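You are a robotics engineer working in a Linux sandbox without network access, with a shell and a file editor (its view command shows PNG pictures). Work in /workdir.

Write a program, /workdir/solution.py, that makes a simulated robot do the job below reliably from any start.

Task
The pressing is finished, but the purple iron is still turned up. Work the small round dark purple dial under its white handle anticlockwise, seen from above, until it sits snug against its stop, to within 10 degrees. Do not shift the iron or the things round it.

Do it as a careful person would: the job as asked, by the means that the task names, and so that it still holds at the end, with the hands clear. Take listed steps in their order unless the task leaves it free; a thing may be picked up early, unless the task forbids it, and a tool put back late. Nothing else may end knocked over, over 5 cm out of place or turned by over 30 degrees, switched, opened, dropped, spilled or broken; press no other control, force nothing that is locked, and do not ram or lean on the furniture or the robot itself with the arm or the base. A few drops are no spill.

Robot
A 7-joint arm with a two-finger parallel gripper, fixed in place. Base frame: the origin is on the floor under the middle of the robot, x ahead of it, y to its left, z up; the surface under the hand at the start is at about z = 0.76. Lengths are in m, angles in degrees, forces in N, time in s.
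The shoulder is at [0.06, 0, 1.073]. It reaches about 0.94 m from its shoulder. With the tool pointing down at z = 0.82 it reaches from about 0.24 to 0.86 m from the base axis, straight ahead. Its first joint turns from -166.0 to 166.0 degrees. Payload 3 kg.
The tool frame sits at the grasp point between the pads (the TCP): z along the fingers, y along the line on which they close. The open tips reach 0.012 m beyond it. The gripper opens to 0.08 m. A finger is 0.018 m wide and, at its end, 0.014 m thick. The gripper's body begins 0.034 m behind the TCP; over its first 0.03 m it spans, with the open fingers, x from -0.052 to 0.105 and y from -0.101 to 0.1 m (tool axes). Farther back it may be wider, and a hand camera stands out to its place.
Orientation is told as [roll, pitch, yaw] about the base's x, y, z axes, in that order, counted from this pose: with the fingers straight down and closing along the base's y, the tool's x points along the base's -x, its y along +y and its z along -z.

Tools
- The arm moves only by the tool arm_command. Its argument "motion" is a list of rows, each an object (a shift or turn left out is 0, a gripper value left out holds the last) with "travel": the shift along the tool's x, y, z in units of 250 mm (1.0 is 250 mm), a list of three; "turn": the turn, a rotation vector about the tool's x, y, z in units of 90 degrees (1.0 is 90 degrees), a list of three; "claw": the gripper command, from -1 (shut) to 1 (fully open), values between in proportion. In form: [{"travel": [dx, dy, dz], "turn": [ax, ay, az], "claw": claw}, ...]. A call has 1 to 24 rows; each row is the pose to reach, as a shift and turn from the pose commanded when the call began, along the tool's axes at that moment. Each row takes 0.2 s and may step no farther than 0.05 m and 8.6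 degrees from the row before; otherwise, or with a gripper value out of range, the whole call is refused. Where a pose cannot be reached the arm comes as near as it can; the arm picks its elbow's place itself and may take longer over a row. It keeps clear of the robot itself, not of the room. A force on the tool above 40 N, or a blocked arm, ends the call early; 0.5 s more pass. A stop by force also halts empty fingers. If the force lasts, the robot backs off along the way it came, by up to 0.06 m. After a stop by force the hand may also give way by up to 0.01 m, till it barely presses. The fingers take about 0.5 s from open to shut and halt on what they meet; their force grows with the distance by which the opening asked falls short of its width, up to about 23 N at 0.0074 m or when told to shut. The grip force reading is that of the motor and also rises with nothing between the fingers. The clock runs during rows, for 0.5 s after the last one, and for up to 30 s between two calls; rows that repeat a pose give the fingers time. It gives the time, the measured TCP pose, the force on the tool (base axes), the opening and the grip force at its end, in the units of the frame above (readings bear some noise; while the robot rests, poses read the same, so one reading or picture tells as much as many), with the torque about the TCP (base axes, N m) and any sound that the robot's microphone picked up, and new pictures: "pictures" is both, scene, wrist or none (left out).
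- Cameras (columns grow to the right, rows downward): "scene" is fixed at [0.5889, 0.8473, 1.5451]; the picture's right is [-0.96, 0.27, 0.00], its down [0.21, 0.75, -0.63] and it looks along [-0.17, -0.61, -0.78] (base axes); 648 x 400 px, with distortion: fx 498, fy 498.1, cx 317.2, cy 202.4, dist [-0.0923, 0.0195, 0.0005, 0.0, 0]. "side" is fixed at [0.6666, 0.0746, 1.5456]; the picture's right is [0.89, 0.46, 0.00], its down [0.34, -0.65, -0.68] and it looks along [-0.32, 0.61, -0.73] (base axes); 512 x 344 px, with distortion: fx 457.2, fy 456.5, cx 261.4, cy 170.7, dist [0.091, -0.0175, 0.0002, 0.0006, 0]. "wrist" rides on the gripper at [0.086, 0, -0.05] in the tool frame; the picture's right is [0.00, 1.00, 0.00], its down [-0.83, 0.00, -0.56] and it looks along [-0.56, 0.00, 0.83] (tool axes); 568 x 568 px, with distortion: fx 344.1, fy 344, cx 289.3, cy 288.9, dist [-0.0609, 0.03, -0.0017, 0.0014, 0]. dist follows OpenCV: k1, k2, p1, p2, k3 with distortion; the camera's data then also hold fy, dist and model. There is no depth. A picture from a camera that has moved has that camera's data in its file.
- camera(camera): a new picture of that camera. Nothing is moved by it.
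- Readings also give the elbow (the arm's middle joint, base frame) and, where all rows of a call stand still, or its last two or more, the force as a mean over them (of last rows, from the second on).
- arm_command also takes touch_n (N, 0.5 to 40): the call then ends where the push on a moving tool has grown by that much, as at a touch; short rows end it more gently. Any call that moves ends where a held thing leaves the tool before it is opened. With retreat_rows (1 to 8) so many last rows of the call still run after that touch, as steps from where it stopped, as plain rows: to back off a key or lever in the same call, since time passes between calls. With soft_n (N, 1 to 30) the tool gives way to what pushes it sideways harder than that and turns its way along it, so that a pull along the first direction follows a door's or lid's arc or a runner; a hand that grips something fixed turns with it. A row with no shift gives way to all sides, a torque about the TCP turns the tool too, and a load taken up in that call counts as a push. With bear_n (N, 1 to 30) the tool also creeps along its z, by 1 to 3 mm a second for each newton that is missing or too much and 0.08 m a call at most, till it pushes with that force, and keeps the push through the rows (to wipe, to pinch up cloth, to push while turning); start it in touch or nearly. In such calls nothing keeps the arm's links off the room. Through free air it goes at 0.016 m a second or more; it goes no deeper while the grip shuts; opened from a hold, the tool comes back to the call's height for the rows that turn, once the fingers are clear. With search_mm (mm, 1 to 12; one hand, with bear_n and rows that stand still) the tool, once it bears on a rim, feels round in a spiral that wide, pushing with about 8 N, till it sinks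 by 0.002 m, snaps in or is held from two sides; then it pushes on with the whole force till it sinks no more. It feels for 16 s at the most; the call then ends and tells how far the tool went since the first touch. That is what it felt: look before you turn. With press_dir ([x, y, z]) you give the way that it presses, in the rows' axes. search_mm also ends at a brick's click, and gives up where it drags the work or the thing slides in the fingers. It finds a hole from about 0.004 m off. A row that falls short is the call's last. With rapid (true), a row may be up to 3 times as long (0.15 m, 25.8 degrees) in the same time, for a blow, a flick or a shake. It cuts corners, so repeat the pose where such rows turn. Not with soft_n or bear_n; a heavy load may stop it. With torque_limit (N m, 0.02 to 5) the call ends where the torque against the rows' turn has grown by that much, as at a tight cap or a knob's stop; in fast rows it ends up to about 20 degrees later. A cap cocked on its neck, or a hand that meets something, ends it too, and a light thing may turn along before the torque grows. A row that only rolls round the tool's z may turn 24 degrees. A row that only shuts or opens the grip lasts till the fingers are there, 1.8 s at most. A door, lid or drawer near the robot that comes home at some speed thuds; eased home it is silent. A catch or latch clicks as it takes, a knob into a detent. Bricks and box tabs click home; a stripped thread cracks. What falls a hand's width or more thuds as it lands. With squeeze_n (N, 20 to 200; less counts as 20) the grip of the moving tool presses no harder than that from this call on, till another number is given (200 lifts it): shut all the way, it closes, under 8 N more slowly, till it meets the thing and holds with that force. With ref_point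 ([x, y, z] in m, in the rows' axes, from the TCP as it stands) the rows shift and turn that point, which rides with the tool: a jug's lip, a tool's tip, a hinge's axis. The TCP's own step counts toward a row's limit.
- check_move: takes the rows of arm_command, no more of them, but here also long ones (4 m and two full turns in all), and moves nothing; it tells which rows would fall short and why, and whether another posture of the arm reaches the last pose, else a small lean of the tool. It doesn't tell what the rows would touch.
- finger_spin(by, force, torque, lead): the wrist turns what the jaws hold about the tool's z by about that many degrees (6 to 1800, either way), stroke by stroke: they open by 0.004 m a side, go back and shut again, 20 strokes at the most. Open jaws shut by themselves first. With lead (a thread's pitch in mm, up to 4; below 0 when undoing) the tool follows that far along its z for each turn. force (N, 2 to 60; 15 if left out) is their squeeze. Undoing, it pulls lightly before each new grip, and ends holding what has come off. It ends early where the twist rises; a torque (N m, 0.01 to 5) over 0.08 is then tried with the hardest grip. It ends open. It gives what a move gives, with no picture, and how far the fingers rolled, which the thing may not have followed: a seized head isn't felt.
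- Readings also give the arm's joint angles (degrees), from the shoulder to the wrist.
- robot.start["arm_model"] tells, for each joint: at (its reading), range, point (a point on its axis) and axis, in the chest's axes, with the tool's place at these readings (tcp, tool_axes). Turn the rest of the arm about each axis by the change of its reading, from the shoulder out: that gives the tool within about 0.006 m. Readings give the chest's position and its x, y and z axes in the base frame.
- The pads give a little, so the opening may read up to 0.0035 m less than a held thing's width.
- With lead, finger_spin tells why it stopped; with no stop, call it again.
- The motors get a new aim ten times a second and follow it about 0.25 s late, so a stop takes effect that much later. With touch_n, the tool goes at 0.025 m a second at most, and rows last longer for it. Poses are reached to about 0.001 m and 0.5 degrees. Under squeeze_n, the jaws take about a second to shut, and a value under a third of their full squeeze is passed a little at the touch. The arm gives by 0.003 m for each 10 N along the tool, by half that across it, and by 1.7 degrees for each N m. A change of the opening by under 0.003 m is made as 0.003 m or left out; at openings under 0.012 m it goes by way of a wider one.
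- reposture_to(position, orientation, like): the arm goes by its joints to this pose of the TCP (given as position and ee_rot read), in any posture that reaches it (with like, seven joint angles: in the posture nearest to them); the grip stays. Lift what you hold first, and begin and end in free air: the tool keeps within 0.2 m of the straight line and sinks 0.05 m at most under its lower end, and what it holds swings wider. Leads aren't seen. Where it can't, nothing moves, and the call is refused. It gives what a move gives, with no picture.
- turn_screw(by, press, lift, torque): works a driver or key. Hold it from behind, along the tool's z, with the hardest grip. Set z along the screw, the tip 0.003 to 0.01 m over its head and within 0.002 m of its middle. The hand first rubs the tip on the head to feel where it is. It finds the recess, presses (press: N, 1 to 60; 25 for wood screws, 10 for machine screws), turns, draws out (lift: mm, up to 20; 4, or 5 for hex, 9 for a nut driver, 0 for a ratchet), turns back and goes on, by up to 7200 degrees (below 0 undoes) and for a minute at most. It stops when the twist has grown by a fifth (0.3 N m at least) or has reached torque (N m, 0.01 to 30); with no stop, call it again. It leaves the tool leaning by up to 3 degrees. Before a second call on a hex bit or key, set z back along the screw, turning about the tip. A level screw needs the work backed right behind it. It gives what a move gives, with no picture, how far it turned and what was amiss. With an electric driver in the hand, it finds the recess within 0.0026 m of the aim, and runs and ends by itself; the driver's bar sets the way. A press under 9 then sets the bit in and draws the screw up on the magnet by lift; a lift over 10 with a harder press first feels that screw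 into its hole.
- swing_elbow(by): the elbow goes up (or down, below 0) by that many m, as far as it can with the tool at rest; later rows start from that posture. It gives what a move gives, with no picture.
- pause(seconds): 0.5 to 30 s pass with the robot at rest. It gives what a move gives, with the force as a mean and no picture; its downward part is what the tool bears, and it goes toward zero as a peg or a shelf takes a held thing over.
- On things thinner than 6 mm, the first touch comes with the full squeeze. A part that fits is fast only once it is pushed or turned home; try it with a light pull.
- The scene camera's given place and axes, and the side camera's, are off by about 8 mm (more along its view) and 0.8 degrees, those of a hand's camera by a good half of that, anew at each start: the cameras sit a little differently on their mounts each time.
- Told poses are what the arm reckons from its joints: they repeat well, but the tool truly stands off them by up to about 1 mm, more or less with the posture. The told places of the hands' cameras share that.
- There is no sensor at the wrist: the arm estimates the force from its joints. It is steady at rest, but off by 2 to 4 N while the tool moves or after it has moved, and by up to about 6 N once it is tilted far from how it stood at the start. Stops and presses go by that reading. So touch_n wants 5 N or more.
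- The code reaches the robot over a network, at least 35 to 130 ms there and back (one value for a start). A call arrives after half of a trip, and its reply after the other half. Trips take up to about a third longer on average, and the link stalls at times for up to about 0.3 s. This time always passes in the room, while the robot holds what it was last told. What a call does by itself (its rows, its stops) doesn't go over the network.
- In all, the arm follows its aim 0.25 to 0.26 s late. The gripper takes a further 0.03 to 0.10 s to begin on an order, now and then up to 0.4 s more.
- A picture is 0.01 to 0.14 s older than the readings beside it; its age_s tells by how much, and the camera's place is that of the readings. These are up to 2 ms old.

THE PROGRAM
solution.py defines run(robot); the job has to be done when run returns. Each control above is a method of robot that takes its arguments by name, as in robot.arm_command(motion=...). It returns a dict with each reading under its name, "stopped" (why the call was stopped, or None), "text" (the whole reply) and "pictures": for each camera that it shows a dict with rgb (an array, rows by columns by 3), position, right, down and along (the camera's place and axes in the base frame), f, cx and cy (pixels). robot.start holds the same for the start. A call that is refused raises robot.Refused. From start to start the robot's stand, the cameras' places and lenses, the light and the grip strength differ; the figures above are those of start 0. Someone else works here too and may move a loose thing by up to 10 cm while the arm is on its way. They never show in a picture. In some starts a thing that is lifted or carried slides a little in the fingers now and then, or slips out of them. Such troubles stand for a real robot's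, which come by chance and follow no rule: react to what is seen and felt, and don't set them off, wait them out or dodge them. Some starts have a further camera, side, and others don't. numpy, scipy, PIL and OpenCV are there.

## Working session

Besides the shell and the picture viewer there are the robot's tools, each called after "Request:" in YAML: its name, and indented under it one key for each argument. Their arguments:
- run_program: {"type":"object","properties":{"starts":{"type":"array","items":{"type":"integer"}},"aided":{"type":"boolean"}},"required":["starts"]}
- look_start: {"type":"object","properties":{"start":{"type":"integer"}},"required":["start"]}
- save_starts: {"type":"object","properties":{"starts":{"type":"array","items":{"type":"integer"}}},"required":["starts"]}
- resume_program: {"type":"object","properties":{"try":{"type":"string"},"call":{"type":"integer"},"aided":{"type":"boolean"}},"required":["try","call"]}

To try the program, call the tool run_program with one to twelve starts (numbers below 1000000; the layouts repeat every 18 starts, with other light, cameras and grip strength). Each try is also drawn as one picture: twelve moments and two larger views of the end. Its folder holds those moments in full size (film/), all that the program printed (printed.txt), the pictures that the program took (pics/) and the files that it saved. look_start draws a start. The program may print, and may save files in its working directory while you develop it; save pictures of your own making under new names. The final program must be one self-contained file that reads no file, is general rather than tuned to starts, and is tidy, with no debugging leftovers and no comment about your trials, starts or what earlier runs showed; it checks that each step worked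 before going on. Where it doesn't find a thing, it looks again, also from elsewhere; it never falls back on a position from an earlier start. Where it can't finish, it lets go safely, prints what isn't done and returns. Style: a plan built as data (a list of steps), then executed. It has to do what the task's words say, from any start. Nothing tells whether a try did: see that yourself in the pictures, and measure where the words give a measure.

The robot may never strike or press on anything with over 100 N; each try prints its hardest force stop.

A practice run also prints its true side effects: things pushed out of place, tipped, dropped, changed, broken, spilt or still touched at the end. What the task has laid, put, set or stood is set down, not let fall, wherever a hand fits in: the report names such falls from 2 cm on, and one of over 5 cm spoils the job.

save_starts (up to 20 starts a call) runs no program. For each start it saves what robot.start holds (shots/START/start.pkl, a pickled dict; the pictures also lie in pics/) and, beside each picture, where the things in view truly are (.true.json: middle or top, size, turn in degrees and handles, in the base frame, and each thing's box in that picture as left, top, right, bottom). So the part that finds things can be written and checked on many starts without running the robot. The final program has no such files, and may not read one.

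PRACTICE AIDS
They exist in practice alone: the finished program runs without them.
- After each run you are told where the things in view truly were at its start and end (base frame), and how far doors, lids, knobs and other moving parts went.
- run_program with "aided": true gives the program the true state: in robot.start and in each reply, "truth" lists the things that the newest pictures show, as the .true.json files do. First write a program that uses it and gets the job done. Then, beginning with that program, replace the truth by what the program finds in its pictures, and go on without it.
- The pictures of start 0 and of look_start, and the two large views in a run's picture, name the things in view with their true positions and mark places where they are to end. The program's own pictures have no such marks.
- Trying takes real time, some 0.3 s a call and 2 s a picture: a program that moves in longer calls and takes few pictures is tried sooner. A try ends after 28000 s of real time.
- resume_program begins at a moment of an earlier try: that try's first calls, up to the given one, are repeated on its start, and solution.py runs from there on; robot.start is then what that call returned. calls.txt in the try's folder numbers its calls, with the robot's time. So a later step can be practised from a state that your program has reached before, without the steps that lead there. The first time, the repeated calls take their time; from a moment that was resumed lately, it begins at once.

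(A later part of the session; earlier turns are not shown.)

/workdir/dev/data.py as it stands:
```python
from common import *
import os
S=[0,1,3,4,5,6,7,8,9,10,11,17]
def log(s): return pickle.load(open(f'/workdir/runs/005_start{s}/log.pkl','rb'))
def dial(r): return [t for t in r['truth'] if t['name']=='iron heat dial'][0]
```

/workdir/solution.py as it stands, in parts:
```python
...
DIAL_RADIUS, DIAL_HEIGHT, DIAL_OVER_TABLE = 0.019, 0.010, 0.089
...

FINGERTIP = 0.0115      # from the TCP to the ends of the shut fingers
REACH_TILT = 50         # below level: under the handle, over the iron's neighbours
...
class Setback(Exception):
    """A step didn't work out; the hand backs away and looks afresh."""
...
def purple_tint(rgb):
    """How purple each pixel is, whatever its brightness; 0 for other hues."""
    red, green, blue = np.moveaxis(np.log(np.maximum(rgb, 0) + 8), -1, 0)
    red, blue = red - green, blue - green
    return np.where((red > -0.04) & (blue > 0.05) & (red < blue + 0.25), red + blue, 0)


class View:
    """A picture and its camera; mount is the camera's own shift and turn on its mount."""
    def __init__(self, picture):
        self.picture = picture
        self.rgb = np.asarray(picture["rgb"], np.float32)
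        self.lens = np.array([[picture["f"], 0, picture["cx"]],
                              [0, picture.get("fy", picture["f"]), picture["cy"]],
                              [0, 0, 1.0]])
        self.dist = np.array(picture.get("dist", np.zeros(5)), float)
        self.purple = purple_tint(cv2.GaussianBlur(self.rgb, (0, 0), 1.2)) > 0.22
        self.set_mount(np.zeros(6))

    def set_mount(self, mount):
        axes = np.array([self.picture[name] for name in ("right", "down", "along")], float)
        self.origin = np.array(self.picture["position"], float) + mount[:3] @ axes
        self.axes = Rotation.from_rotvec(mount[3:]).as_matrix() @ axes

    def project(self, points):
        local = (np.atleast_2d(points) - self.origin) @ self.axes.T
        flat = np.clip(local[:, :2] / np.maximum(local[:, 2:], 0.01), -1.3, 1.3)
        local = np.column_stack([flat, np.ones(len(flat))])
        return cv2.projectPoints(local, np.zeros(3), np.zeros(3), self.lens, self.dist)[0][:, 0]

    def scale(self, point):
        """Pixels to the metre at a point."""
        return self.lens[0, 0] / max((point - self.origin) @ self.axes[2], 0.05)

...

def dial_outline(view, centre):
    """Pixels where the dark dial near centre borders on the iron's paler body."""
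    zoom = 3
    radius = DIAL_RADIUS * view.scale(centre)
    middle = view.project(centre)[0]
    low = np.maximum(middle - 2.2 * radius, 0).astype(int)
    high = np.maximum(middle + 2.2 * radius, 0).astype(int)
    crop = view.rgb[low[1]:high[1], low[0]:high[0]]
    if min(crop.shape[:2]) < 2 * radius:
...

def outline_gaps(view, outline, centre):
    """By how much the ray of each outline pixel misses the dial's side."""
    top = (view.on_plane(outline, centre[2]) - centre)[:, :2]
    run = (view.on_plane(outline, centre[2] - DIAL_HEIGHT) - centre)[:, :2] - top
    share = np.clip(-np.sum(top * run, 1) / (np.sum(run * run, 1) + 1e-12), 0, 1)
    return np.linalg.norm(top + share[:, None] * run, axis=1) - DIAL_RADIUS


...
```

View /workdir/viz/m.png

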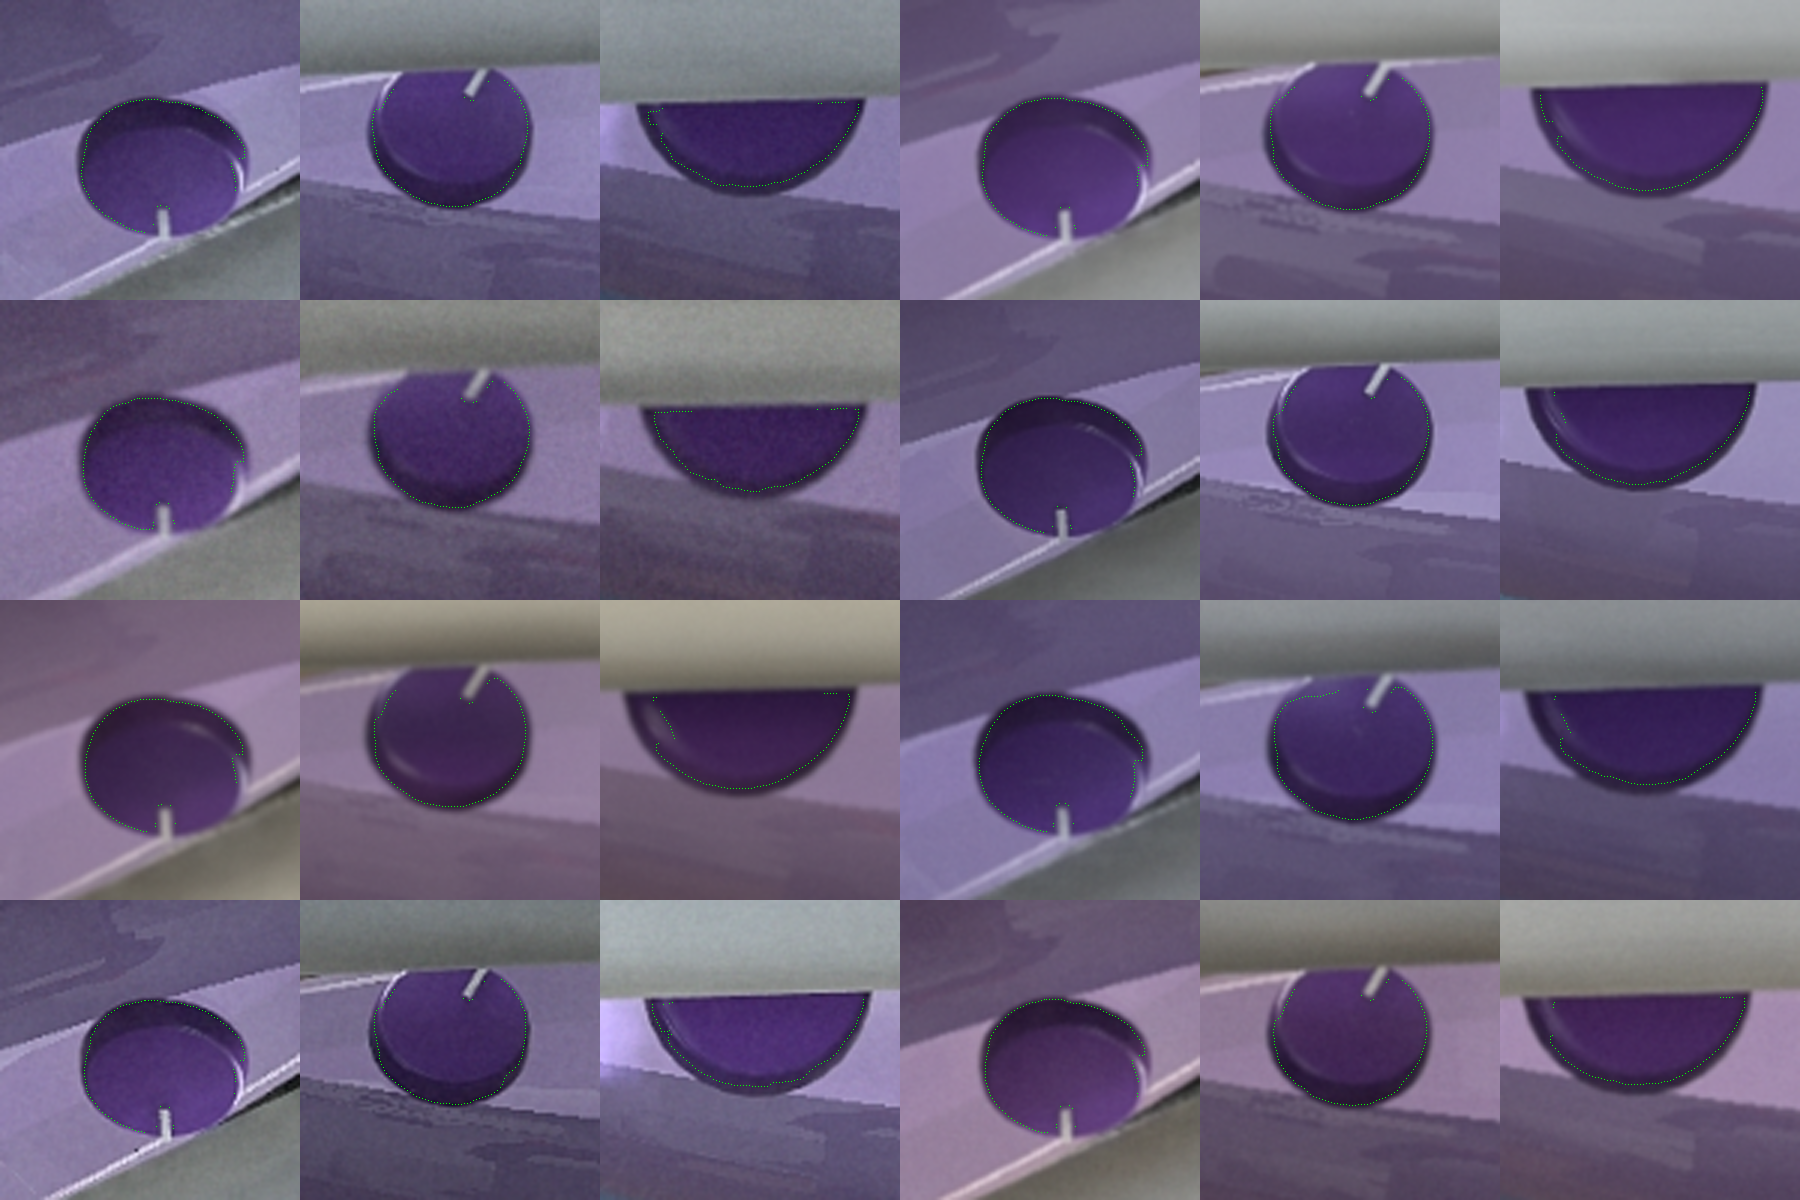

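```bash
cd /workdir; python3 - <<'E'
s=open('solution.py').read()
a=s.index('def dial_outline'); b=s.index('def outline_gaps')
s=s[:a]+'''def dial_patch(view, centre):
    """The convex outline of the deep purple patch near centre."""
    radius = DIAL_RADIUS * view.scale(centre)
    window = np.zeros(view.tint.shape, np.uint8)
    cv2.circle(window, view.project(centre)[0].astype(int).tolist(), int(2.2 * radius), 1, -1)
    tints = view.tint[(window > 0) & view.purple]
    if len(tints) < 3 * radius ** 2:
        raise Setback("the iron isn't where it was")
    pale, deep = np.percentile(tints, [35, 96])
    mask = cv2.morphologyEx(window & (view.tint > (pale + deep) / 2), cv2.MORPH_OPEN, np.ones((3, 3)))
    contours = cv2.findContours(mask, cv2.RETR_EXTERNAL, cv2.CHAIN_APPROX_NONE)[0]
    patch = max(map(cv2.convexHull, contours), key=cv2.contourArea, default=None)
    if patch is None or deep < 1.5 * pale or not 0.6 < cv2.contourArea(patch) / radius ** 2 < 4.5:
        raise Setback("the dial isn't to be seen")
    drawn = cv2.fillConvexPoly(np.zeros_like(mask), patch, 1)
    return cv2.findContours(drawn, cv2.RETR_EXTERNAL, cv2.CHAIN_APPROX_NONE)[0][0][:, 0]


def dial_outline(view, centre):
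    """Points, to a fraction of a pixel, where the dial borders on the iron's paler body."""
    patch = dial_patch(view, centre).astype(float)
    along = np.roll(patch, -4, 0) - np.roll(patch, 4, 0)
    outward = along[:, ::-1] * [-1, 1] / (np.linalg.norm(along, axis=1, keepdims=True) + 1e-9)
    outward *= np.sign(np.sum(outward * (patch - patch.mean(0))))
    reach = np.arange(-3, 7, 0.1)
    probes = (patch[:, None] + reach[:, None] * outward[:, None]).transpose(2, 0, 1)[::-1]
    green = map_coordinates(cv2.GaussianBlur(view.rgb[..., 1], (0, 0), 0.6), probes, order=1)
    inside, outside = green.min(1), np.median(green[:, reach > 4.5], 1)
    dark = green < (inside + outside)[:, None] / 2
    edge = reach[-1 - np.argmax(dark[:, ::-1], 1)]
    on_body = map_coordinates(view.tint, probes[..., reach > 4.5], order=1).min(1) > PURPLE
    good = on_body & (outside > 1.3 * inside) & (edge > -2) & (edge < 4.5)
    if np.mean(good) < 0.3:
        raise Setback("too little of the dial is to be seen")
    return (patch + edge[:, None] * outward)[good]


'''+s[b:]
s=s.replace('''        self.purple = purple_tint(cv2.GaussianBlur(self.rgb, (0, 0), 1.2)) > 0.22
''','''        self.tint = purple_tint(cv2.GaussianBlur(self.rgb, (0, 0), 1.2))
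        self.purple = self.tint > PURPLE
''').replace('''FINGERTIP = 0.0115 ''','''PURPLE = 0.2            # the least tint of the iron's body
FINGERTIP = 0.0115 ''')
open('solution.py','w').write(s)
E
cd dev; cat > fitdims.py <<'E'
import sys; sys.path.insert(0,'/workdir')
from data import *
import solution as so
from scipy.optimize import least_squares
data=[]
for s in S:
    L=log(s);D=np.array(dial(L[0][1])['centre'])+[0,0,.005]
    V=[so.View(L[k][1]['pictures']['wrist']) for k in (2,3,4)]
    data.append((D,[(v,so.dial_outline(v,D)) for v in V]))
sp=np.array([.004,.004,.006,.008,.008,.008])
def f(x):
    so.DIAL_RADIUS,so.DIAL_HEIGHT=x[0]/1000,x[1]/1000; out=[]
    for i,(D,sg) in enumerate(data):
        m=x[3+6*i:9+6*i]
        for v,o in sg:
            v.set_mount(m*sp); g=so.outline_gaps(v,o,D+[0,0,x[2]/1000]); out.append(np.arcsinh(g/.0004)*np.sqrt(12/len(g)))
        out.append(m)
    return np.concatenate(out)
r=least_squares(f,np.r_[19,10,0,np.zeros(72)])
print(r.x[:3],r.cost); print(np.round(r.x[3:].reshape(-1,6)*sp*1000,1))
pickle.dump(r.x[3:].reshape(-1,6)*sp,open('mounts.pkl','wb'))
f(r.x)
for D,sg in data: print([ (len(o),round(1000*np.median(np.abs(so.outline_gaps(v,o,D+[0,0,r.x[2]/1000]))),2)) for v,o in sg],end='')
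E
python3 fitdims.py; echo; python3 test1.py | tail -24
```

```text
[20.06518872  5.75183669 -4.14163538] 187.73416856048505
[[  2.4  -6.9   3.8   7.8 -12.2   8.9]
 [ -0.4  -1.3  12.4  10.4   2.3  15.2]
 [ -1.4  -4.2   5.7   3.9  -8.9  13.7]
 [ -0.2  -0.8   1.9   3.8  -8.6  23.6]
 [ -1.5   2.9   0.4  -6.6  -0.8  -8.7]
 [  0.7  -2.1   9.8   1.9  -6.9  -5.1]
 [  2.   -2.   -4.5   5.9 -19.6  -0. ]
 [  0.2  -2.3  -1.    2.1  -9.1   1.9]
 [  0.5  -7.8  -3.7  12.   -0.3  17. ]
 [  2.6   1.3  19.1  -7.    2.9   2.6]
 [  0.9   1.9  14.5   3.7  -9.7   1.7]
 [  1.2   0.2  10.8   2.9  -2.4   1.5]]
[(111, np.float64(0.24)), (99, np.float64(0.15)), (82, np.float64(0.08))][(113, np.float64(0.38)), (107, np.float64(0.36)), (93, np.float64(0.22))][(111, np.float64(0.46)), (98, np.float64(0.27)), (79, np.float64(0.15))][(115, np.float64(0.27)), (101, np.float64(0.19)), (76, np.float64(0.09))][(102, np.float64(0.27)), (100, np.float64(0.24)), (76, np.float64(0.05))][(116, np.float64(0.3)), (107, np.float64(0.18)), (76, np.float64(0.09))][(101, np.float64(0.31)), (97, np.float64(0.24)), (83, np.float64(0.14))][(105, np.float64(0.37)), (99, np.float64(0.19)), (74, np.float64(0.08))][(112, np.float64(1.26)), (99, np.float64(0.31)), (74, np.float64(0.12))][(120, np.float64(0.23)), (109, np.float64(0.17)), (100, np.float64(0.09))][(120, np.float64(0.29)), (109, np.float64(0.22)), (80, np.float64(0.13))][(115, np.float64(0.3)), (105, np.float64(0.18)), (80, np.float64(0.05))]
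0 iron [19. -6.] 0.1 0.74 t0.2 | dial(tool ax) [-0.7  1.7 -0.2] z -0.3 mount [ 4. -4. -3. -1. -3.  1.] | iron [5. 4.] -1.7 0.93
      [([-0.6, 0.5], 1.5), ([-0.4, -1.0], None), ([-0.9, 1.0], -2.7), ([-0.4, 1.4], -4.5), ([-0.0, 1.5], -5.0)]
1 iron [13.  2.] 0.8 0.74 t0.2 | dial(tool ax) [-0.   2.5 -0.5] z 0.4 mount [-1.  1.  2.  5.  3.  1.] | iron [5. 4.] -2.2 0.94
      [([-0.1, 0.1], 1.0), ([-1.4, -1.5], None), ([-1.3, -2.1], -3.0), ([-0.8, -2.2], -3.9), ([-1.3, -2.0], -3.5)]
3 iron [17.  0.] 0.9 0.76 t0.2 | dial(tool ax) [-0.6  1.8 -0.1] z -0.3 mount [ 1. -3. -2.  3.  2.  1.] | iron [5. 4.] -2.5 0.94
      [([-0.1, 0.2], 0.0), ([0.2, -0.9], None), ([-1.3, -0.3], -4.1), ([-0.5, -0.3], -4.6), ([0.5, 0.6], -3.5)]
4 iron [15. -3.] 0.1 0.74 t0.2 | dial(tool ax) [-1.8  1.7 -0.6] z -0.7 mount [ 1. -0. -3.  3.  0.  1.] | iron [6. 5.] -2.5 0.93
      [([-0.3, 0.3], 1.0), ([-0.1, 0.2], None), ([-0.4, 0.6], -3.2), ([-0.8, 1.0], -3.8), ([-0.0, 0.8], -4.0)]
5 iron [9. 2.] 1.1 0.71 t0.2 | dial(tool ax) [-0.4 -0.6  0.5] z -0.6 mount [-1.  0. -2.  5.  2.  2.] | iron [6. 3.] -2.0 0.93
      [([-0.1, 0.1], 0.5), ([1.0, 0.3], None), ([-0.4, 1.7], -3.2), ([-0.1, 1.3], -5.3), ([0.5, 1.2], -6.0)]
6 iron [12. -1.] 0.1 0.76 t0.2 | dial(tool ax) [ 0.6  0.6 -0.4] z 0.7 mount [ 2. -2.  1.  5.  1.  1.] | iron [6. 4.] -2.0 0.93
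      [([-0.1, 0.2], 0.5), ([0.8, -1.1], None), ([-0.2, 0.6], -3.7), ([-0.1, 0.4], -3.5), ([0.3, 1.1], -3.5)]
7 iron [12. -7.] 0.3 0.73 t0.2 | dial(tool ax) [-1.1 -1.  -0.4] z -0.5 mount [ 6. -1. -4.  3. -4.  2.] | iron [6. 4.] -1.9 0.93
      [([-0.1, 0.2], 0.0), ([2.0, 0.2], None), ([-1.0, 1.7], -2.3), ([-0.7, 0.1], -2.1), ([0.5, 1.3], -2.0)]
8 iron [15. -3.] 0.4 0.74 t0.2 | dial(tool ax) [-1.1  0.3  0.1] z -0.8 mount [ 2. -2. -4.  1. -1.  1.] | iron [6. 4.] -2.2 0.94
      [([-0.2, 0.2], 2.5), ([0.6, -0.2], None), ([-0.1, 1.1], -2.4), ([-0.4, 0.7], -5.0), ([0.2, 1.4], -5.0)]
9 iron [17. -1.] 0.8 0.74 t0.2 | dial(tool ax) [-2.4 -0.9 -1.9] z -0.1 mount [ 0. -5. -2.  2.  2.  2.] | iron [5. 4.] -1.9 0.93
      [([-0.0, 0.2], 0.0), ([0.5, 0.3], None), ([0.2, 0.4], -3.0), ([0.6, 1.0], -3.4), ([0.5, 0.8], -2.0)]
10 iron [14.  1.] 1.2 0.71 t0.2 | dial(tool ax) [ 0.8  2.1 -1.6] z 1.8 mount [2. 0. 6. 2. 0. 1.] | iron [6. 5.] -2.0 0.92
      [([-0.1, 0.1], 3.0), ([-1.3, 0.2], None), ([-0.2, 1.0], -2.3), ([0.1, 0.7], -6.6), ([0.3, 1.0], -6.5)]
11 iron [11. -1.] 0.6 0.74 t0.2 | dial(tool ax) [ 0.7  1.9 -0.6] z 0.9 mount [ 3.  2.  3.  5. -1.  1.] | iron [5. 5.] -2.8 0.93
      [([-0.1, 0.1], 1.5), ([0.4, -1.2], None), ([-0.9, -0.6], -3.0), ([-1.7, 0.3], -5.8), ([-0.4, 0.2], -5.5)]
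17 iron [10. -1.] 0.8 0.73 t0.2 | dial(tool ax) [ 0.2  1.  -0.9] z 0.8 mount [2. 0. 3. 6. 1. 1.] | iron [6. 3.] -2.4 0.93
      [([-0.2, 0.2], 0.5), ([0.2, -0.5], None), ([-0.9, 0.6], -1.9), ([-1.0, 0.4], -4.9), ([-1.0, 0.1], -5.5)]
```

```bash
cd /workdir && cat solution.py && ls dev runs
```

```text
"""Turn the purple iron's heat dial anticlockwise until it sits against its stop.

The handle leaves no room to grip and twist the dial, so the hand works it as a
thumb would: the shut fingertips reach in under the handle from the side, rest
lightly on the rim and roll it along. The white pointer is read between strokes;
the dial is at its stop when even a firmer stroke no longer moves it.

Lengths are in m and angles in degrees. A pose is (position, 3 x 3 tool axes).
"""
from collections import namedtuple

import cv2
import numpy as np
from scipy.ndimage import gaussian_filter1d, map_coordinates
from scipy.optimize import least_squares, minimize
from scipy.spatial.transform import Rotation

UP = np.array([0.0, 0.0, 1.0])
TABLE_Z = 0.76

# The iron's shape, from the middle of the dial's top; x runs from nose to heel.
DIAL_RADIUS, DIAL_HEIGHT, DIAL_OVER_TABLE = 0.019, 0.010, 0.089
BODY_HALF = np.array([
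    [-0.152, 0.000, -0.076], [-0.110, 0.027, -0.074], [-0.050, 0.046, -0.072],
    [0.030, 0.056, -0.070], [0.122, 0.052, -0.070], [-0.145, 0.000, -0.058],
    [-0.085, 0.000, -0.010], [-0.020, 0.018, -0.010], [0.050, 0.028, -0.010],
    [0.115, 0.028, -0.010], [0.030, 0.048, -0.040], [0.124, 0.044, -0.040]])
BODY = np.vstack([BODY_HALF, BODY_HALF * [1, -1, 1]])
HANDLE = np.array([
    [-0.088, 0, -0.012], [-0.078, 0, 0.024], [-0.058, 0, 0.041],
    [0.088, 0, 0.048], [0.106, 0, 0.028], [0.098, 0, -0.004]])
HANDLE_RADIUS = 0.016

PURPLE = 0.2            # the least tint of the iron's body
FINGERTIP = 0.0115      # from the TCP to the ends of the shut fingers
REACH_TILT = 50         # below level: under the handle, over the iron's neighbours
SURVEY_HEIGHT = 0.36    # of the TCP over the table, for looking from above
GUARD_N = 8             # an unexpected push that ends a move near the iron

# Hand poses seen from the side where the hand reaches in: the TCP from the dial's
# top (right, ahead, up), then the fingers' bearing, their tilt and the hand's roll.
STATIONS = {
    "over flank": ((-0.06, -0.070, 0.190), (-30, 90, 180)),
    "flank": ((-0.06, -0.070, 0.125), (-30, 90, 180)),
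    "swing": ((-0.09, -0.080, 0.210), (-90, 90, 180)),
    "over front": ((-0.07, -0.150, 0.180), (0, 35, 0)),
    "front": ((-0.05, -0.175, 0.115), (0, 35, 0)),
    "gate": ((-0.02, -0.084, 0.078), (0, REACH_TILT, 0)),
}

Stroke = namedtuple("Stroke", "length press")
ROLL = Stroke(length=0.020, press=0.0013)
SNUG = Stroke(length=0.010, press=0.0019)
FREE_TURN = 25          # a ROLL that turns the dial less has met the stop or slipped
NO_TURN = 3             # a SNUG that turns it less has found it against the stop
MAX_STROKES = 14
MAX_ATTEMPTS = 4


class Setback(Exception):
    """A step didn't work out; the hand backs away and looks afresh."""


# ------------------------------------------------------------------- geometry

def level(bearing):
    return np.array([np.cos(np.radians(bearing)), np.sin(np.radians(bearing)), 0.0])


def bearing_of(vector):
    return np.degrees(np.arctan2(vector[1], vector[0]))


def wrap(angle):
    return (angle + 180) % 360 - 180


def spin(angle):
    return Rotation.from_euler("z", angle, degrees=True).as_matrix()


def tool_axes(bearing, tilt, roll):
    """Fingers along a bearing and tilted below level; at roll 0 the camera is on top."""
    cos, sin = np.cos(np.radians(tilt)), np.sin(np.radians(tilt))
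    x, z = sin * level(bearing) + cos * UP, cos * level(bearing) - sin * UP
    return np.column_stack([x, np.cross(z, x), z]) @ spin(roll)


# --------------------------------------------------------------------- vision

def purple_tint(rgb):
    """How purple each pixel is, whatever its brightness; 0 for other hues."""
    red, green, blue = np.moveaxis(np.log(np.maximum(rgb, 0) + 8), -1, 0)
    red, blue = red - green, blue - green
    return np.where((red > -0.04) & (blue > 0.05) & (red < blue + 0.25), red + blue, 0)


class View:
    """A picture and its camera; mount is the camera's own shift and turn on its mount."""

    def __init__(self, picture):
        self.picture = picture
        self.rgb = np.asarray(picture["rgb"], np.float32)
        self.lens = np.array([[picture["f"], 0, picture["cx"]],
                              [0, picture.get("fy", picture["f"]), picture["cy"]],
                              [0, 0, 1.0]])
        self.dist = np.array(picture.get("dist", np.zeros(5)), float)
        self.tint = purple_tint(cv2.GaussianBlur(self.rgb, (0, 0), 1.2))
        self.purple = self.tint > PURPLE
        self.set_mount(np.zeros(6))

    def set_mount(self, mount):
        axes = np.array([self.picture[name] for name in ("right", "down", "along")], float)
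        self.origin = np.array(self.picture["position"], float) + mount[:3] @ axes
        self.axes = Rotation.from_rotvec(mount[3:]).as_matrix() @ axes

    def project(self, points):
        local = (np.atleast_2d(points) - self.origin) @ self.axes.T
        flat = np.clip(local[:, :2] / np.maximum(local[:, 2:], 0.01), -1.3, 1.3)
        local = np.column_stack([flat, np.ones(len(flat))])
        return cv2.projectPoints(local, np.zeros(3), np.zeros(3), self.lens, self.dist)[0][:, 0]

    def scale(self, point):
        """Pixels to the metre at a point."""
        return self.lens[0, 0] / max((point - self.origin) @ self.axes[2], 0.05)

    def on_plane(self, pixels, z):
        """Where the rays of these pixels meet the level plane at height z."""
        flat = cv2.undistortPoints(np.asarray(pixels, float)[:, None], self.lens, self.dist)[:, 0]
        rays = np.column_stack([flat, np.ones(len(flat))]) @ self.axes
        return self.origin + rays * (z - self.origin[2]) / np.minimum(rays[:, 2:], -1e-3)


def spot_iron(views):
    """The rough middle of the iron-sized purple patch on the table, or None."""
    patches = []
    for view in views:
        mask = cv2.morphologyEx(view.purple.astype(np.uint8), cv2.MORPH_OPEN, np.ones((5, 5)))
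        for contour in cv2.findContours(mask, cv2.RETR_EXTERNAL, cv2.CHAIN_APPROX_NONE)[0]:
            outline = view.on_plane(contour[:, 0], TABLE_Z + DIAL_OVER_TABLE / 2)
            moments = cv2.moments((outline[:, :2] * 1000).astype(np.float32))
            area = moments["m00"] / 1e6
            if 0.003 < area < 0.07:
                middle = np.array([moments["m10"], moments["m01"]]) / moments["m00"] / 1000
                if np.linalg.norm(middle) < 1.0:
                    patches.append((area, middle))
    if not patches:
        return None
    largest = max(patches, key=lambda patch: patch[0])[1]
    areas, middles = zip(*[p for p in patches if np.linalg.norm(p[1] - largest) < 0.12])
    return np.append(np.average(middles, 0, areas), TABLE_Z + DIAL_OVER_TABLE)


def iron_match(views, centre, heading):
    """How well the iron's shape covers the purple in the views, from 0 to 1."""
    turn, scores = spin(heading).T, []
    for view in views:
        drawn = np.zeros(view.purple.shape, np.uint8)
        body, handle = (np.round(16 * view.project(centre + part @ turn)).astype(np.int32)
                        for part in (BODY, HANDLE))
        width = round(2 * HANDLE_RADIUS * view.scale(centre + HANDLE.mean(0) @ turn))
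        cv2.fillConvexPoly(drawn, cv2.convexHull(body), 1, shift=4)
        cv2.polylines(drawn, [handle], False, 0, width, shift=4)
        shared = np.count_nonzero(drawn & view.purple)
        scores.append(2 * shared / (np.count_nonzero(drawn) + np.count_nonzero(view.purple) + 1))
    return np.mean(scores)


def fit_iron(views, centre, headings):
    """The place and heading at which the iron's shape matches best, and that match."""
    def mismatch(x):
        return -iron_match(views, centre + [x[0] / 1000, x[1] / 1000, 0], x[2])

    def refine(x):
        simplex = x + np.vstack([np.zeros(3), np.diag([15, 15, 10])])
        return minimize(mismatch, x, method="Nelder-Mead",
                        options=dict(initial_simplex=simplex, xatol=0.3, fatol=1e-3, maxfev=150))

    best = min((refine(np.array([0.0, 0.0, h])) for h in headings), key=lambda fit: fit.fun)
    best = refine(best.x)
    return centre + [best.x[0] / 1000, best.x[1] / 1000, 0], wrap(best.x[2]), -best.fun


def dial_patch(view, centre):
    """The convex outline of the deep purple patch near centre."""
    radius = DIAL_RADIUS * view.scale(centre)
    window = np.zeros(view.tint.shape, np.uint8)
    cv2.circle(window, view.project(centre)[0].astype(int).tolist(), int(2.2 * radius), 1, -1)
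    tints = view.tint[(window > 0) & view.purple]
    if len(tints) < 3 * radius ** 2:
        raise Setback("the iron isn't where it was")
    pale, deep = np.percentile(tints, [35, 96])
    mask = cv2.morphologyEx(window & (view.tint > (pale + deep) / 2), cv2.MORPH_OPEN, np.ones((3, 3)))
    contours = cv2.findContours(mask, cv2.RETR_EXTERNAL, cv2.CHAIN_APPROX_NONE)[0]
    patch = max(map(cv2.convexHull, contours), key=cv2.contourArea, default=None)
    if patch is None or deep < 1.5 * pale or not 0.6 < cv2.contourArea(patch) / radius ** 2 < 4.5:
        raise Setback("the dial isn't to be seen")
    drawn = cv2.fillConvexPoly(np.zeros_like(mask), patch, 1)
    return cv2.findContours(drawn, cv2.RETR_EXTERNAL, cv2.CHAIN_APPROX_NONE)[0][0][:, 0]


def dial_outline(view, centre):
    """Points, to a fraction of a pixel, where the dial borders on the iron's paler body."""
    patch = dial_patch(view, centre).astype(float)
    along = np.roll(patch, -4, 0) - np.roll(patch, 4, 0)
    outward = along[:, ::-1] * [-1, 1] / (np.linalg.norm(along, axis=1, keepdims=True) + 1e-9)
    outward *= np.sign(np.sum(outward * (patch - patch.mean(0))))
    reach = np.arange(-3, 7, 0.1)
    probes = (patch[:, None] + reach[:, None] * outward[:, None]).transpose(2, 0, 1)[::-1]
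    green = map_coordinates(cv2.GaussianBlur(view.rgb[..., 1], (0, 0), 0.6), probes, order=1)
    inside, outside = green.min(1), np.median(green[:, reach > 4.5], 1)
    dark = green < (inside + outside)[:, None] / 2
    edge = reach[-1 - np.argmax(dark[:, ::-1], 1)]
    on_body = map_coordinates(view.tint, probes[..., reach > 4.5], order=1).min(1) > PURPLE
    good = on_body & (outside > 1.3 * inside) & (edge > -2) & (edge < 4.5)
    if np.mean(good) < 0.3:
        raise Setback("too little of the dial is to be seen")
    return (patch + edge[:, None] * outward)[good]


def outline_gaps(view, outline, centre):
    """By how much the ray of each outline pixel misses the dial's side."""
    top = (view.on_plane(outline, centre[2]) - centre)[:, :2]
    run = (view.on_plane(outline, centre[2] - DIAL_HEIGHT) - centre)[:, :2] - top
    share = np.clip(-np.sum(top * run, 1) / (np.sum(run * run, 1) + 1e-12), 0, 1)
    return np.linalg.norm(top + share[:, None] * run, axis=1) - DIAL_RADIUS


def fit_dial(sightings, centre, mount=None):
    """The middle of the dial's top from (view, outline) pairs, and the camera's mount.

    Without a mount, it is found along with the dial, which takes views from
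    differently rolled hands. With one, the dial's height is taken as known.
    """
    mount_spread = np.array([0.004, 0.004, 0.006, 0.008, 0.008, 0.008])
    grain, height_spread, edge_spread = 0.0004, 0.003, 0.0004

    def unpack(x):
        if mount is None:
            return centre + x[:3] / 1000, x[4:] * mount_spread
        return centre + x[:3] * [1, 1, 0] / 1000, mount

    def gaps(x):
        middle, offset = unpack(x)
        for view, outline in sightings:
            view.set_mount(offset)
            yield outline_gaps(view, outline, middle) - x[3] * edge_spread

    def errors(x):
        height = (unpack(x)[0][2] - TABLE_Z - DIAL_OVER_TABLE) / height_spread
        seen = [np.arcsinh(gap / grain) * np.sqrt(12 / len(gap)) for gap in gaps(x)]
        return np.concatenate(seen + [[height], x[3:]])

    x = least_squares(errors, np.zeros(10 if mount is None else 4)).x
    if max(np.median(np.abs(gap)) for gap in gaps(x)) > 0.0009 or np.abs(x[3:]).max() > 4.5:
        raise Setback("the pictures don't show the dial in one place")
    return unpack(x)


def pointer_bearing(view, centre):
    """The bearing of the white line on the dial's top."""
    bearings = np.arange(0, 360, 0.5)
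    spokes = np.array([level(bearing) for bearing in bearings])
    green = cv2.GaussianBlur(view.rgb[..., 1], (0, 0), 0.8)
    rings = []
    for share in (0.58, 0.66, 0.74, 0.82):
        pixels = view.project(centre + 0.0005 * UP + share * DIAL_RADIUS * spokes)
        ring = map_coordinates(green, pixels.T[::-1], order=1)
        rings.append(ring - np.maximum(np.roll(ring, 36), np.roll(ring, -36)))
    ridge = gaussian_filter1d(np.mean(rings, 0), 4, mode="wrap")
    peak = np.argmax(ridge)
    elsewhere = ridge[np.abs(wrap(bearings - bearings[peak])) > 25].max()
    if ridge[peak] < max(8, 2 * elsewhere):
        raise Setback("the dial's pointer isn't to be seen")
    return bearings[peak]


# --------------------------------------------------------------------- motion

class Arm:
    """Moves the tool, with shut fingers, and remembers the way back out."""

    ROWS_A_CALL, ROW_TURN = 24, 7

    def __init__(self, robot):
        self.robot = robot
        self.reading = robot.start
        self.aim = self.measured()
        self.trail = []

    def measured(self):
        turn = Rotation.from_euler("xyz", self.reading["ee_rot"], degrees=True).as_matrix()
        return np.array(self.reading["position"], float), turn @ np.diag([-1.0, 1.0, -1.0])

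    def lag(self):
        """How far the fingers are held back from their aim, along themselves."""
        return (self.aim[0] - self.measured()[0]) @ self.aim[1][:, 2]

    def look(self, camera="wrist"):
        return View(self.robot.camera(camera=camera)["pictures"][camera])

    def _steps(self, poses, step):
        for (start, axes), (end, end_axes) in zip([self.aim, *poses], poses):
            turn = Rotation.from_matrix(axes.T @ end_axes).as_rotvec()
            count = int(np.ceil(max(np.linalg.norm(end - start) / step - 1e-6,
                                    np.degrees(np.linalg.norm(turn)) / self.ROW_TURN, 1)))
            for share in np.arange(1, count + 1) / count:
                yield (start + share * (end - start),
                       axes @ Rotation.from_rotvec(share * turn).as_matrix())

    def _row(self, pose):
        place, axes = self.aim
        turn = Rotation.from_matrix(axes.T @ pose[1]).as_rotvec(degrees=True)
        return {"travel": ((pose[0] - place) @ axes / 0.25).tolist(),
                "turn": (turn / 90).tolist(), "claw": -1}

    def move(self, *poses, step=0.03, guarded=False):
        steps = list(self._steps(poses, step))
        guard = {"touch_n": GUARD_N} if guarded else {}
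        for first in range(0, len(steps), self.ROWS_A_CALL):
            part = steps[first:first + self.ROWS_A_CALL]
            self.reading = self.robot.arm_command(motion=[self._row(p) for p in part], **guard)
            self.aim = part[-1]
            place, axes = self.measured()
            askew = np.degrees(Rotation.from_matrix(axes.T @ self.aim[1]).magnitude())
            if self.reading["stopped"] or np.linalg.norm(place - self.aim[0]) > 0.006 or askew > 3:
                self.aim = place, axes
                raise Setback(f"the hand was held up ({self.reading['stopped'] or 'fell short'})")

    def go_in(self, pose, guarded=False):
        self.trail.append(self.aim)
        self.move(pose, guarded=guarded)

    def back_out(self, count):
        """Retrace so many go_in moves."""
        poses = self.trail[:-count - 1:-1]
        if poses:
            self.move(*poses)
            del self.trail[-len(poses):]


# ------------------------------------------------------------------- the job

class Job:
    """What is known of the iron and its dial, and the steps that work on it."""

    def __init__(self, robot):
        self.arm = Arm(robot)
        self.views = [View(picture) for picture in robot.start["pictures"].values()]
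        self.cameras = list(robot.start["pictures"])
        self.centre = self.heading = self.mount = self.pointer = self.rim_offset = None
        self.turned = 0.0

    def reach_bearing(self):
        """Square to the handle, from the iron's side that faces the robot."""
        bearing = self.heading + 90
        return bearing if level(bearing) @ self.centre > 0 else bearing - 180

    def station(self, name):
        """A pose of STATIONS, mirrored if need be so that it leans toward the robot."""
        (right, ahead, up), (swing, tilt, roll) = STATIONS[name]
        bearing = self.reach_bearing()
        mirror = 1 if level(bearing - 90) @ self.centre > 0 else -1
        offset = mirror * right * level(bearing - 90) + ahead * level(bearing) + up * UP
        return self.centre + offset, tool_axes(bearing + mirror * swing, tilt, roll)

    def survey_from(self, bearing, distance):
        place = distance * level(bearing) + (TABLE_Z + SURVEY_HEIGHT) * UP
        self.arm.move((place, tool_axes(bearing, 90, 180)))
        return self.arm.look()

    def sight_dial(self):
        view = self.arm.look()
        if self.mount is not None:
            view.set_mount(self.mount)
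        return view, dial_outline(view, self.centre)

    def check_dial(self):
        """Make sure in a new picture that the dial is still in its place."""
        view, outline = self.sight_dial()
        centre, _ = fit_dial([(view, outline)], self.centre, self.mount)
        if np.linalg.norm(centre - self.centre) > 0.004:
            raise Setback("the iron has moved")
        return view, centre

    def find_iron(self):
        views = self.views or [self.arm.look(camera) for camera in self.cameras]
        self.views = None
        self.centre = spot_iron(views)
        start = bearing_of(self.arm.aim[0])
        for swing in (0, 30, 60, 30, 0, -30, -60):
            if self.centre is None:
                self.centre = spot_iron([self.survey_from(np.clip(start + swing, -90, 90), 0.42)])
        if self.centre is None:
            raise Setback("the iron isn't to be seen")

    def view_iron(self):
        for stand_off in (0.13, 0.18, 0.24):
            distance = np.clip(np.linalg.norm(self.centre[:2]) - stand_off, 0.35, 0.72)
            view = self.survey_from(bearing_of(self.centre), distance)
            spotted = spot_iron([view])
            if spotted is not None:
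                self.centre, self.heading, match = fit_iron([view], spotted, range(0, 360, 45))
                if match > 0.75:
                    return
        raise Setback("the purple thing doesn't look like the iron")

    def measure_dial(self):
        self.mount = self.rim_offset = None
        self.arm.go_in(self.station("over flank"))
        self.arm.go_in(self.station("flank"), guarded=True)
        sightings = [self.sight_dial()]
        self.arm.back_out(1)
        self.arm.go_in(self.station("swing"))
        self.arm.go_in(self.station("over front"))
        self.arm.go_in(self.station("front"), guarded=True)
        sightings.append(self.sight_dial())
        self.centre, self.mount = fit_dial(sightings, self.centre)
        centre, self.heading, match = fit_iron(
            [view for view, _ in sightings], self.centre, [self.heading])
        if match < 0.75 or np.linalg.norm(centre - self.centre) > 0.012:
            raise Setback("the dial doesn't fit the iron's outline")
        self.pointer = pointer_bearing(*self.check_dial())

    def feel_rim(self, pose_at):
        """Creep forward till the rim holds the fingertips back, and note where it is."""
        expected, margin = (0.0, 0.007) if self.rim_offset is None else (self.rim_offset, 0.003)
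        self.arm.go_in(pose_at(expected - margin), guarded=True)
        free_lag = np.clip(self.arm.lag(), -0.0003, 0.0003)
        for depth in expected + np.arange(0.001 - margin, margin + 0.0015, 0.001):
            self.arm.move(pose_at(depth))
            if self.arm.lag() - free_lag > 0.0011:
                self.rim_offset = depth - self.arm.lag() + free_lag
                return
        raise Setback("the fingertips didn't meet the dial")

    def roll_rim(self, stroke):
        """One anticlockwise stroke; gives the angle by which the pointer followed."""
        axes = tool_axes(self.reach_bearing(), REACH_TILT, 0)
        rim = self.centre - DIAL_RADIUS * level(self.reach_bearing())

        def pose_at(depth, along=-stroke.length / 2):
            return rim + axes @ [0, along, depth - FINGERTIP], axes

        self.arm.go_in(self.station("gate"), guarded=True)
        self.check_dial()
        self.feel_rim(pose_at)
        depth, end = self.rim_offset + stroke.press, stroke.length / 2
        # The fingers keep sliding as they lift, so that they don't draw the dial back.
        self.arm.move(pose_at(depth), pose_at(depth, end), pose_at(depth - 0.006, end + 0.002),
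                      step=0.004)
        self.arm.back_out(2)
        before, self.pointer = self.pointer, pointer_bearing(*self.check_dial())
        return wrap(self.pointer - before)

    def turn_to_stop(self):
        stroke = ROLL
        for _ in range(MAX_STROKES):
            turn = self.roll_rim(stroke)
            self.turned += turn
            if stroke is SNUG and abs(turn) < NO_TURN:
                if self.turned < 3 * NO_TURN:
                    raise Setback("the dial doesn't follow the fingertips")
                return
            if turn < FREE_TURN:
                stroke = SNUG
        raise Setback("the dial hasn't come to its stop")

    def withdraw(self):
        self.arm.back_out(len(self.arm.trail))


PLAN = [
    ("find the iron", Job.find_iron),
    ("see from above how it lies", Job.view_iron),
    ("measure the dial", Job.measure_dial),
    ("roll the dial anticlockwise to its stop", Job.turn_to_stop),
]


def carry_out(job, plan, troubles):
    """Run the steps in order; gives the names of those that are left undone."""
    for number, (name, step) in enumerate(plan):
        try:
            step(job)
        except troubles as trouble:
            print(f"Could not {name}: {trouble}.")
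            return [name for name, _ in plan[number:]]
    return []


def run(robot):
    job, troubles = Job(robot), (Setback, robot.Refused)
    for _ in range(MAX_ATTEMPTS):
        undone = carry_out(job, PLAN, troubles)
        stuck = carry_out(job, [("take the hand clear", Job.withdraw)], troubles)
        if stuck or not undone:
            break
    if undone or stuck:
        print("Not done: " + "; ".join(undone + stuck) + ".")
    else:
        print(f"The dial is against its stop, {job.turned:.0f} degrees anticlockwise.")
dev:
Q.pkl
ba.py
col.py
common.py
data.py
fitdims.py
kin.py
lamp.py
lib.txt
mont.py
mounts.pkl
test1.py
zoom.py

runs:
002_start2
003_start2
004_start2
005_start0
005_start1
005_start10
005_start11
005_start17
005_start3
005_start4
005_start5
005_start6
005_start7
005_start8
005_start9
```

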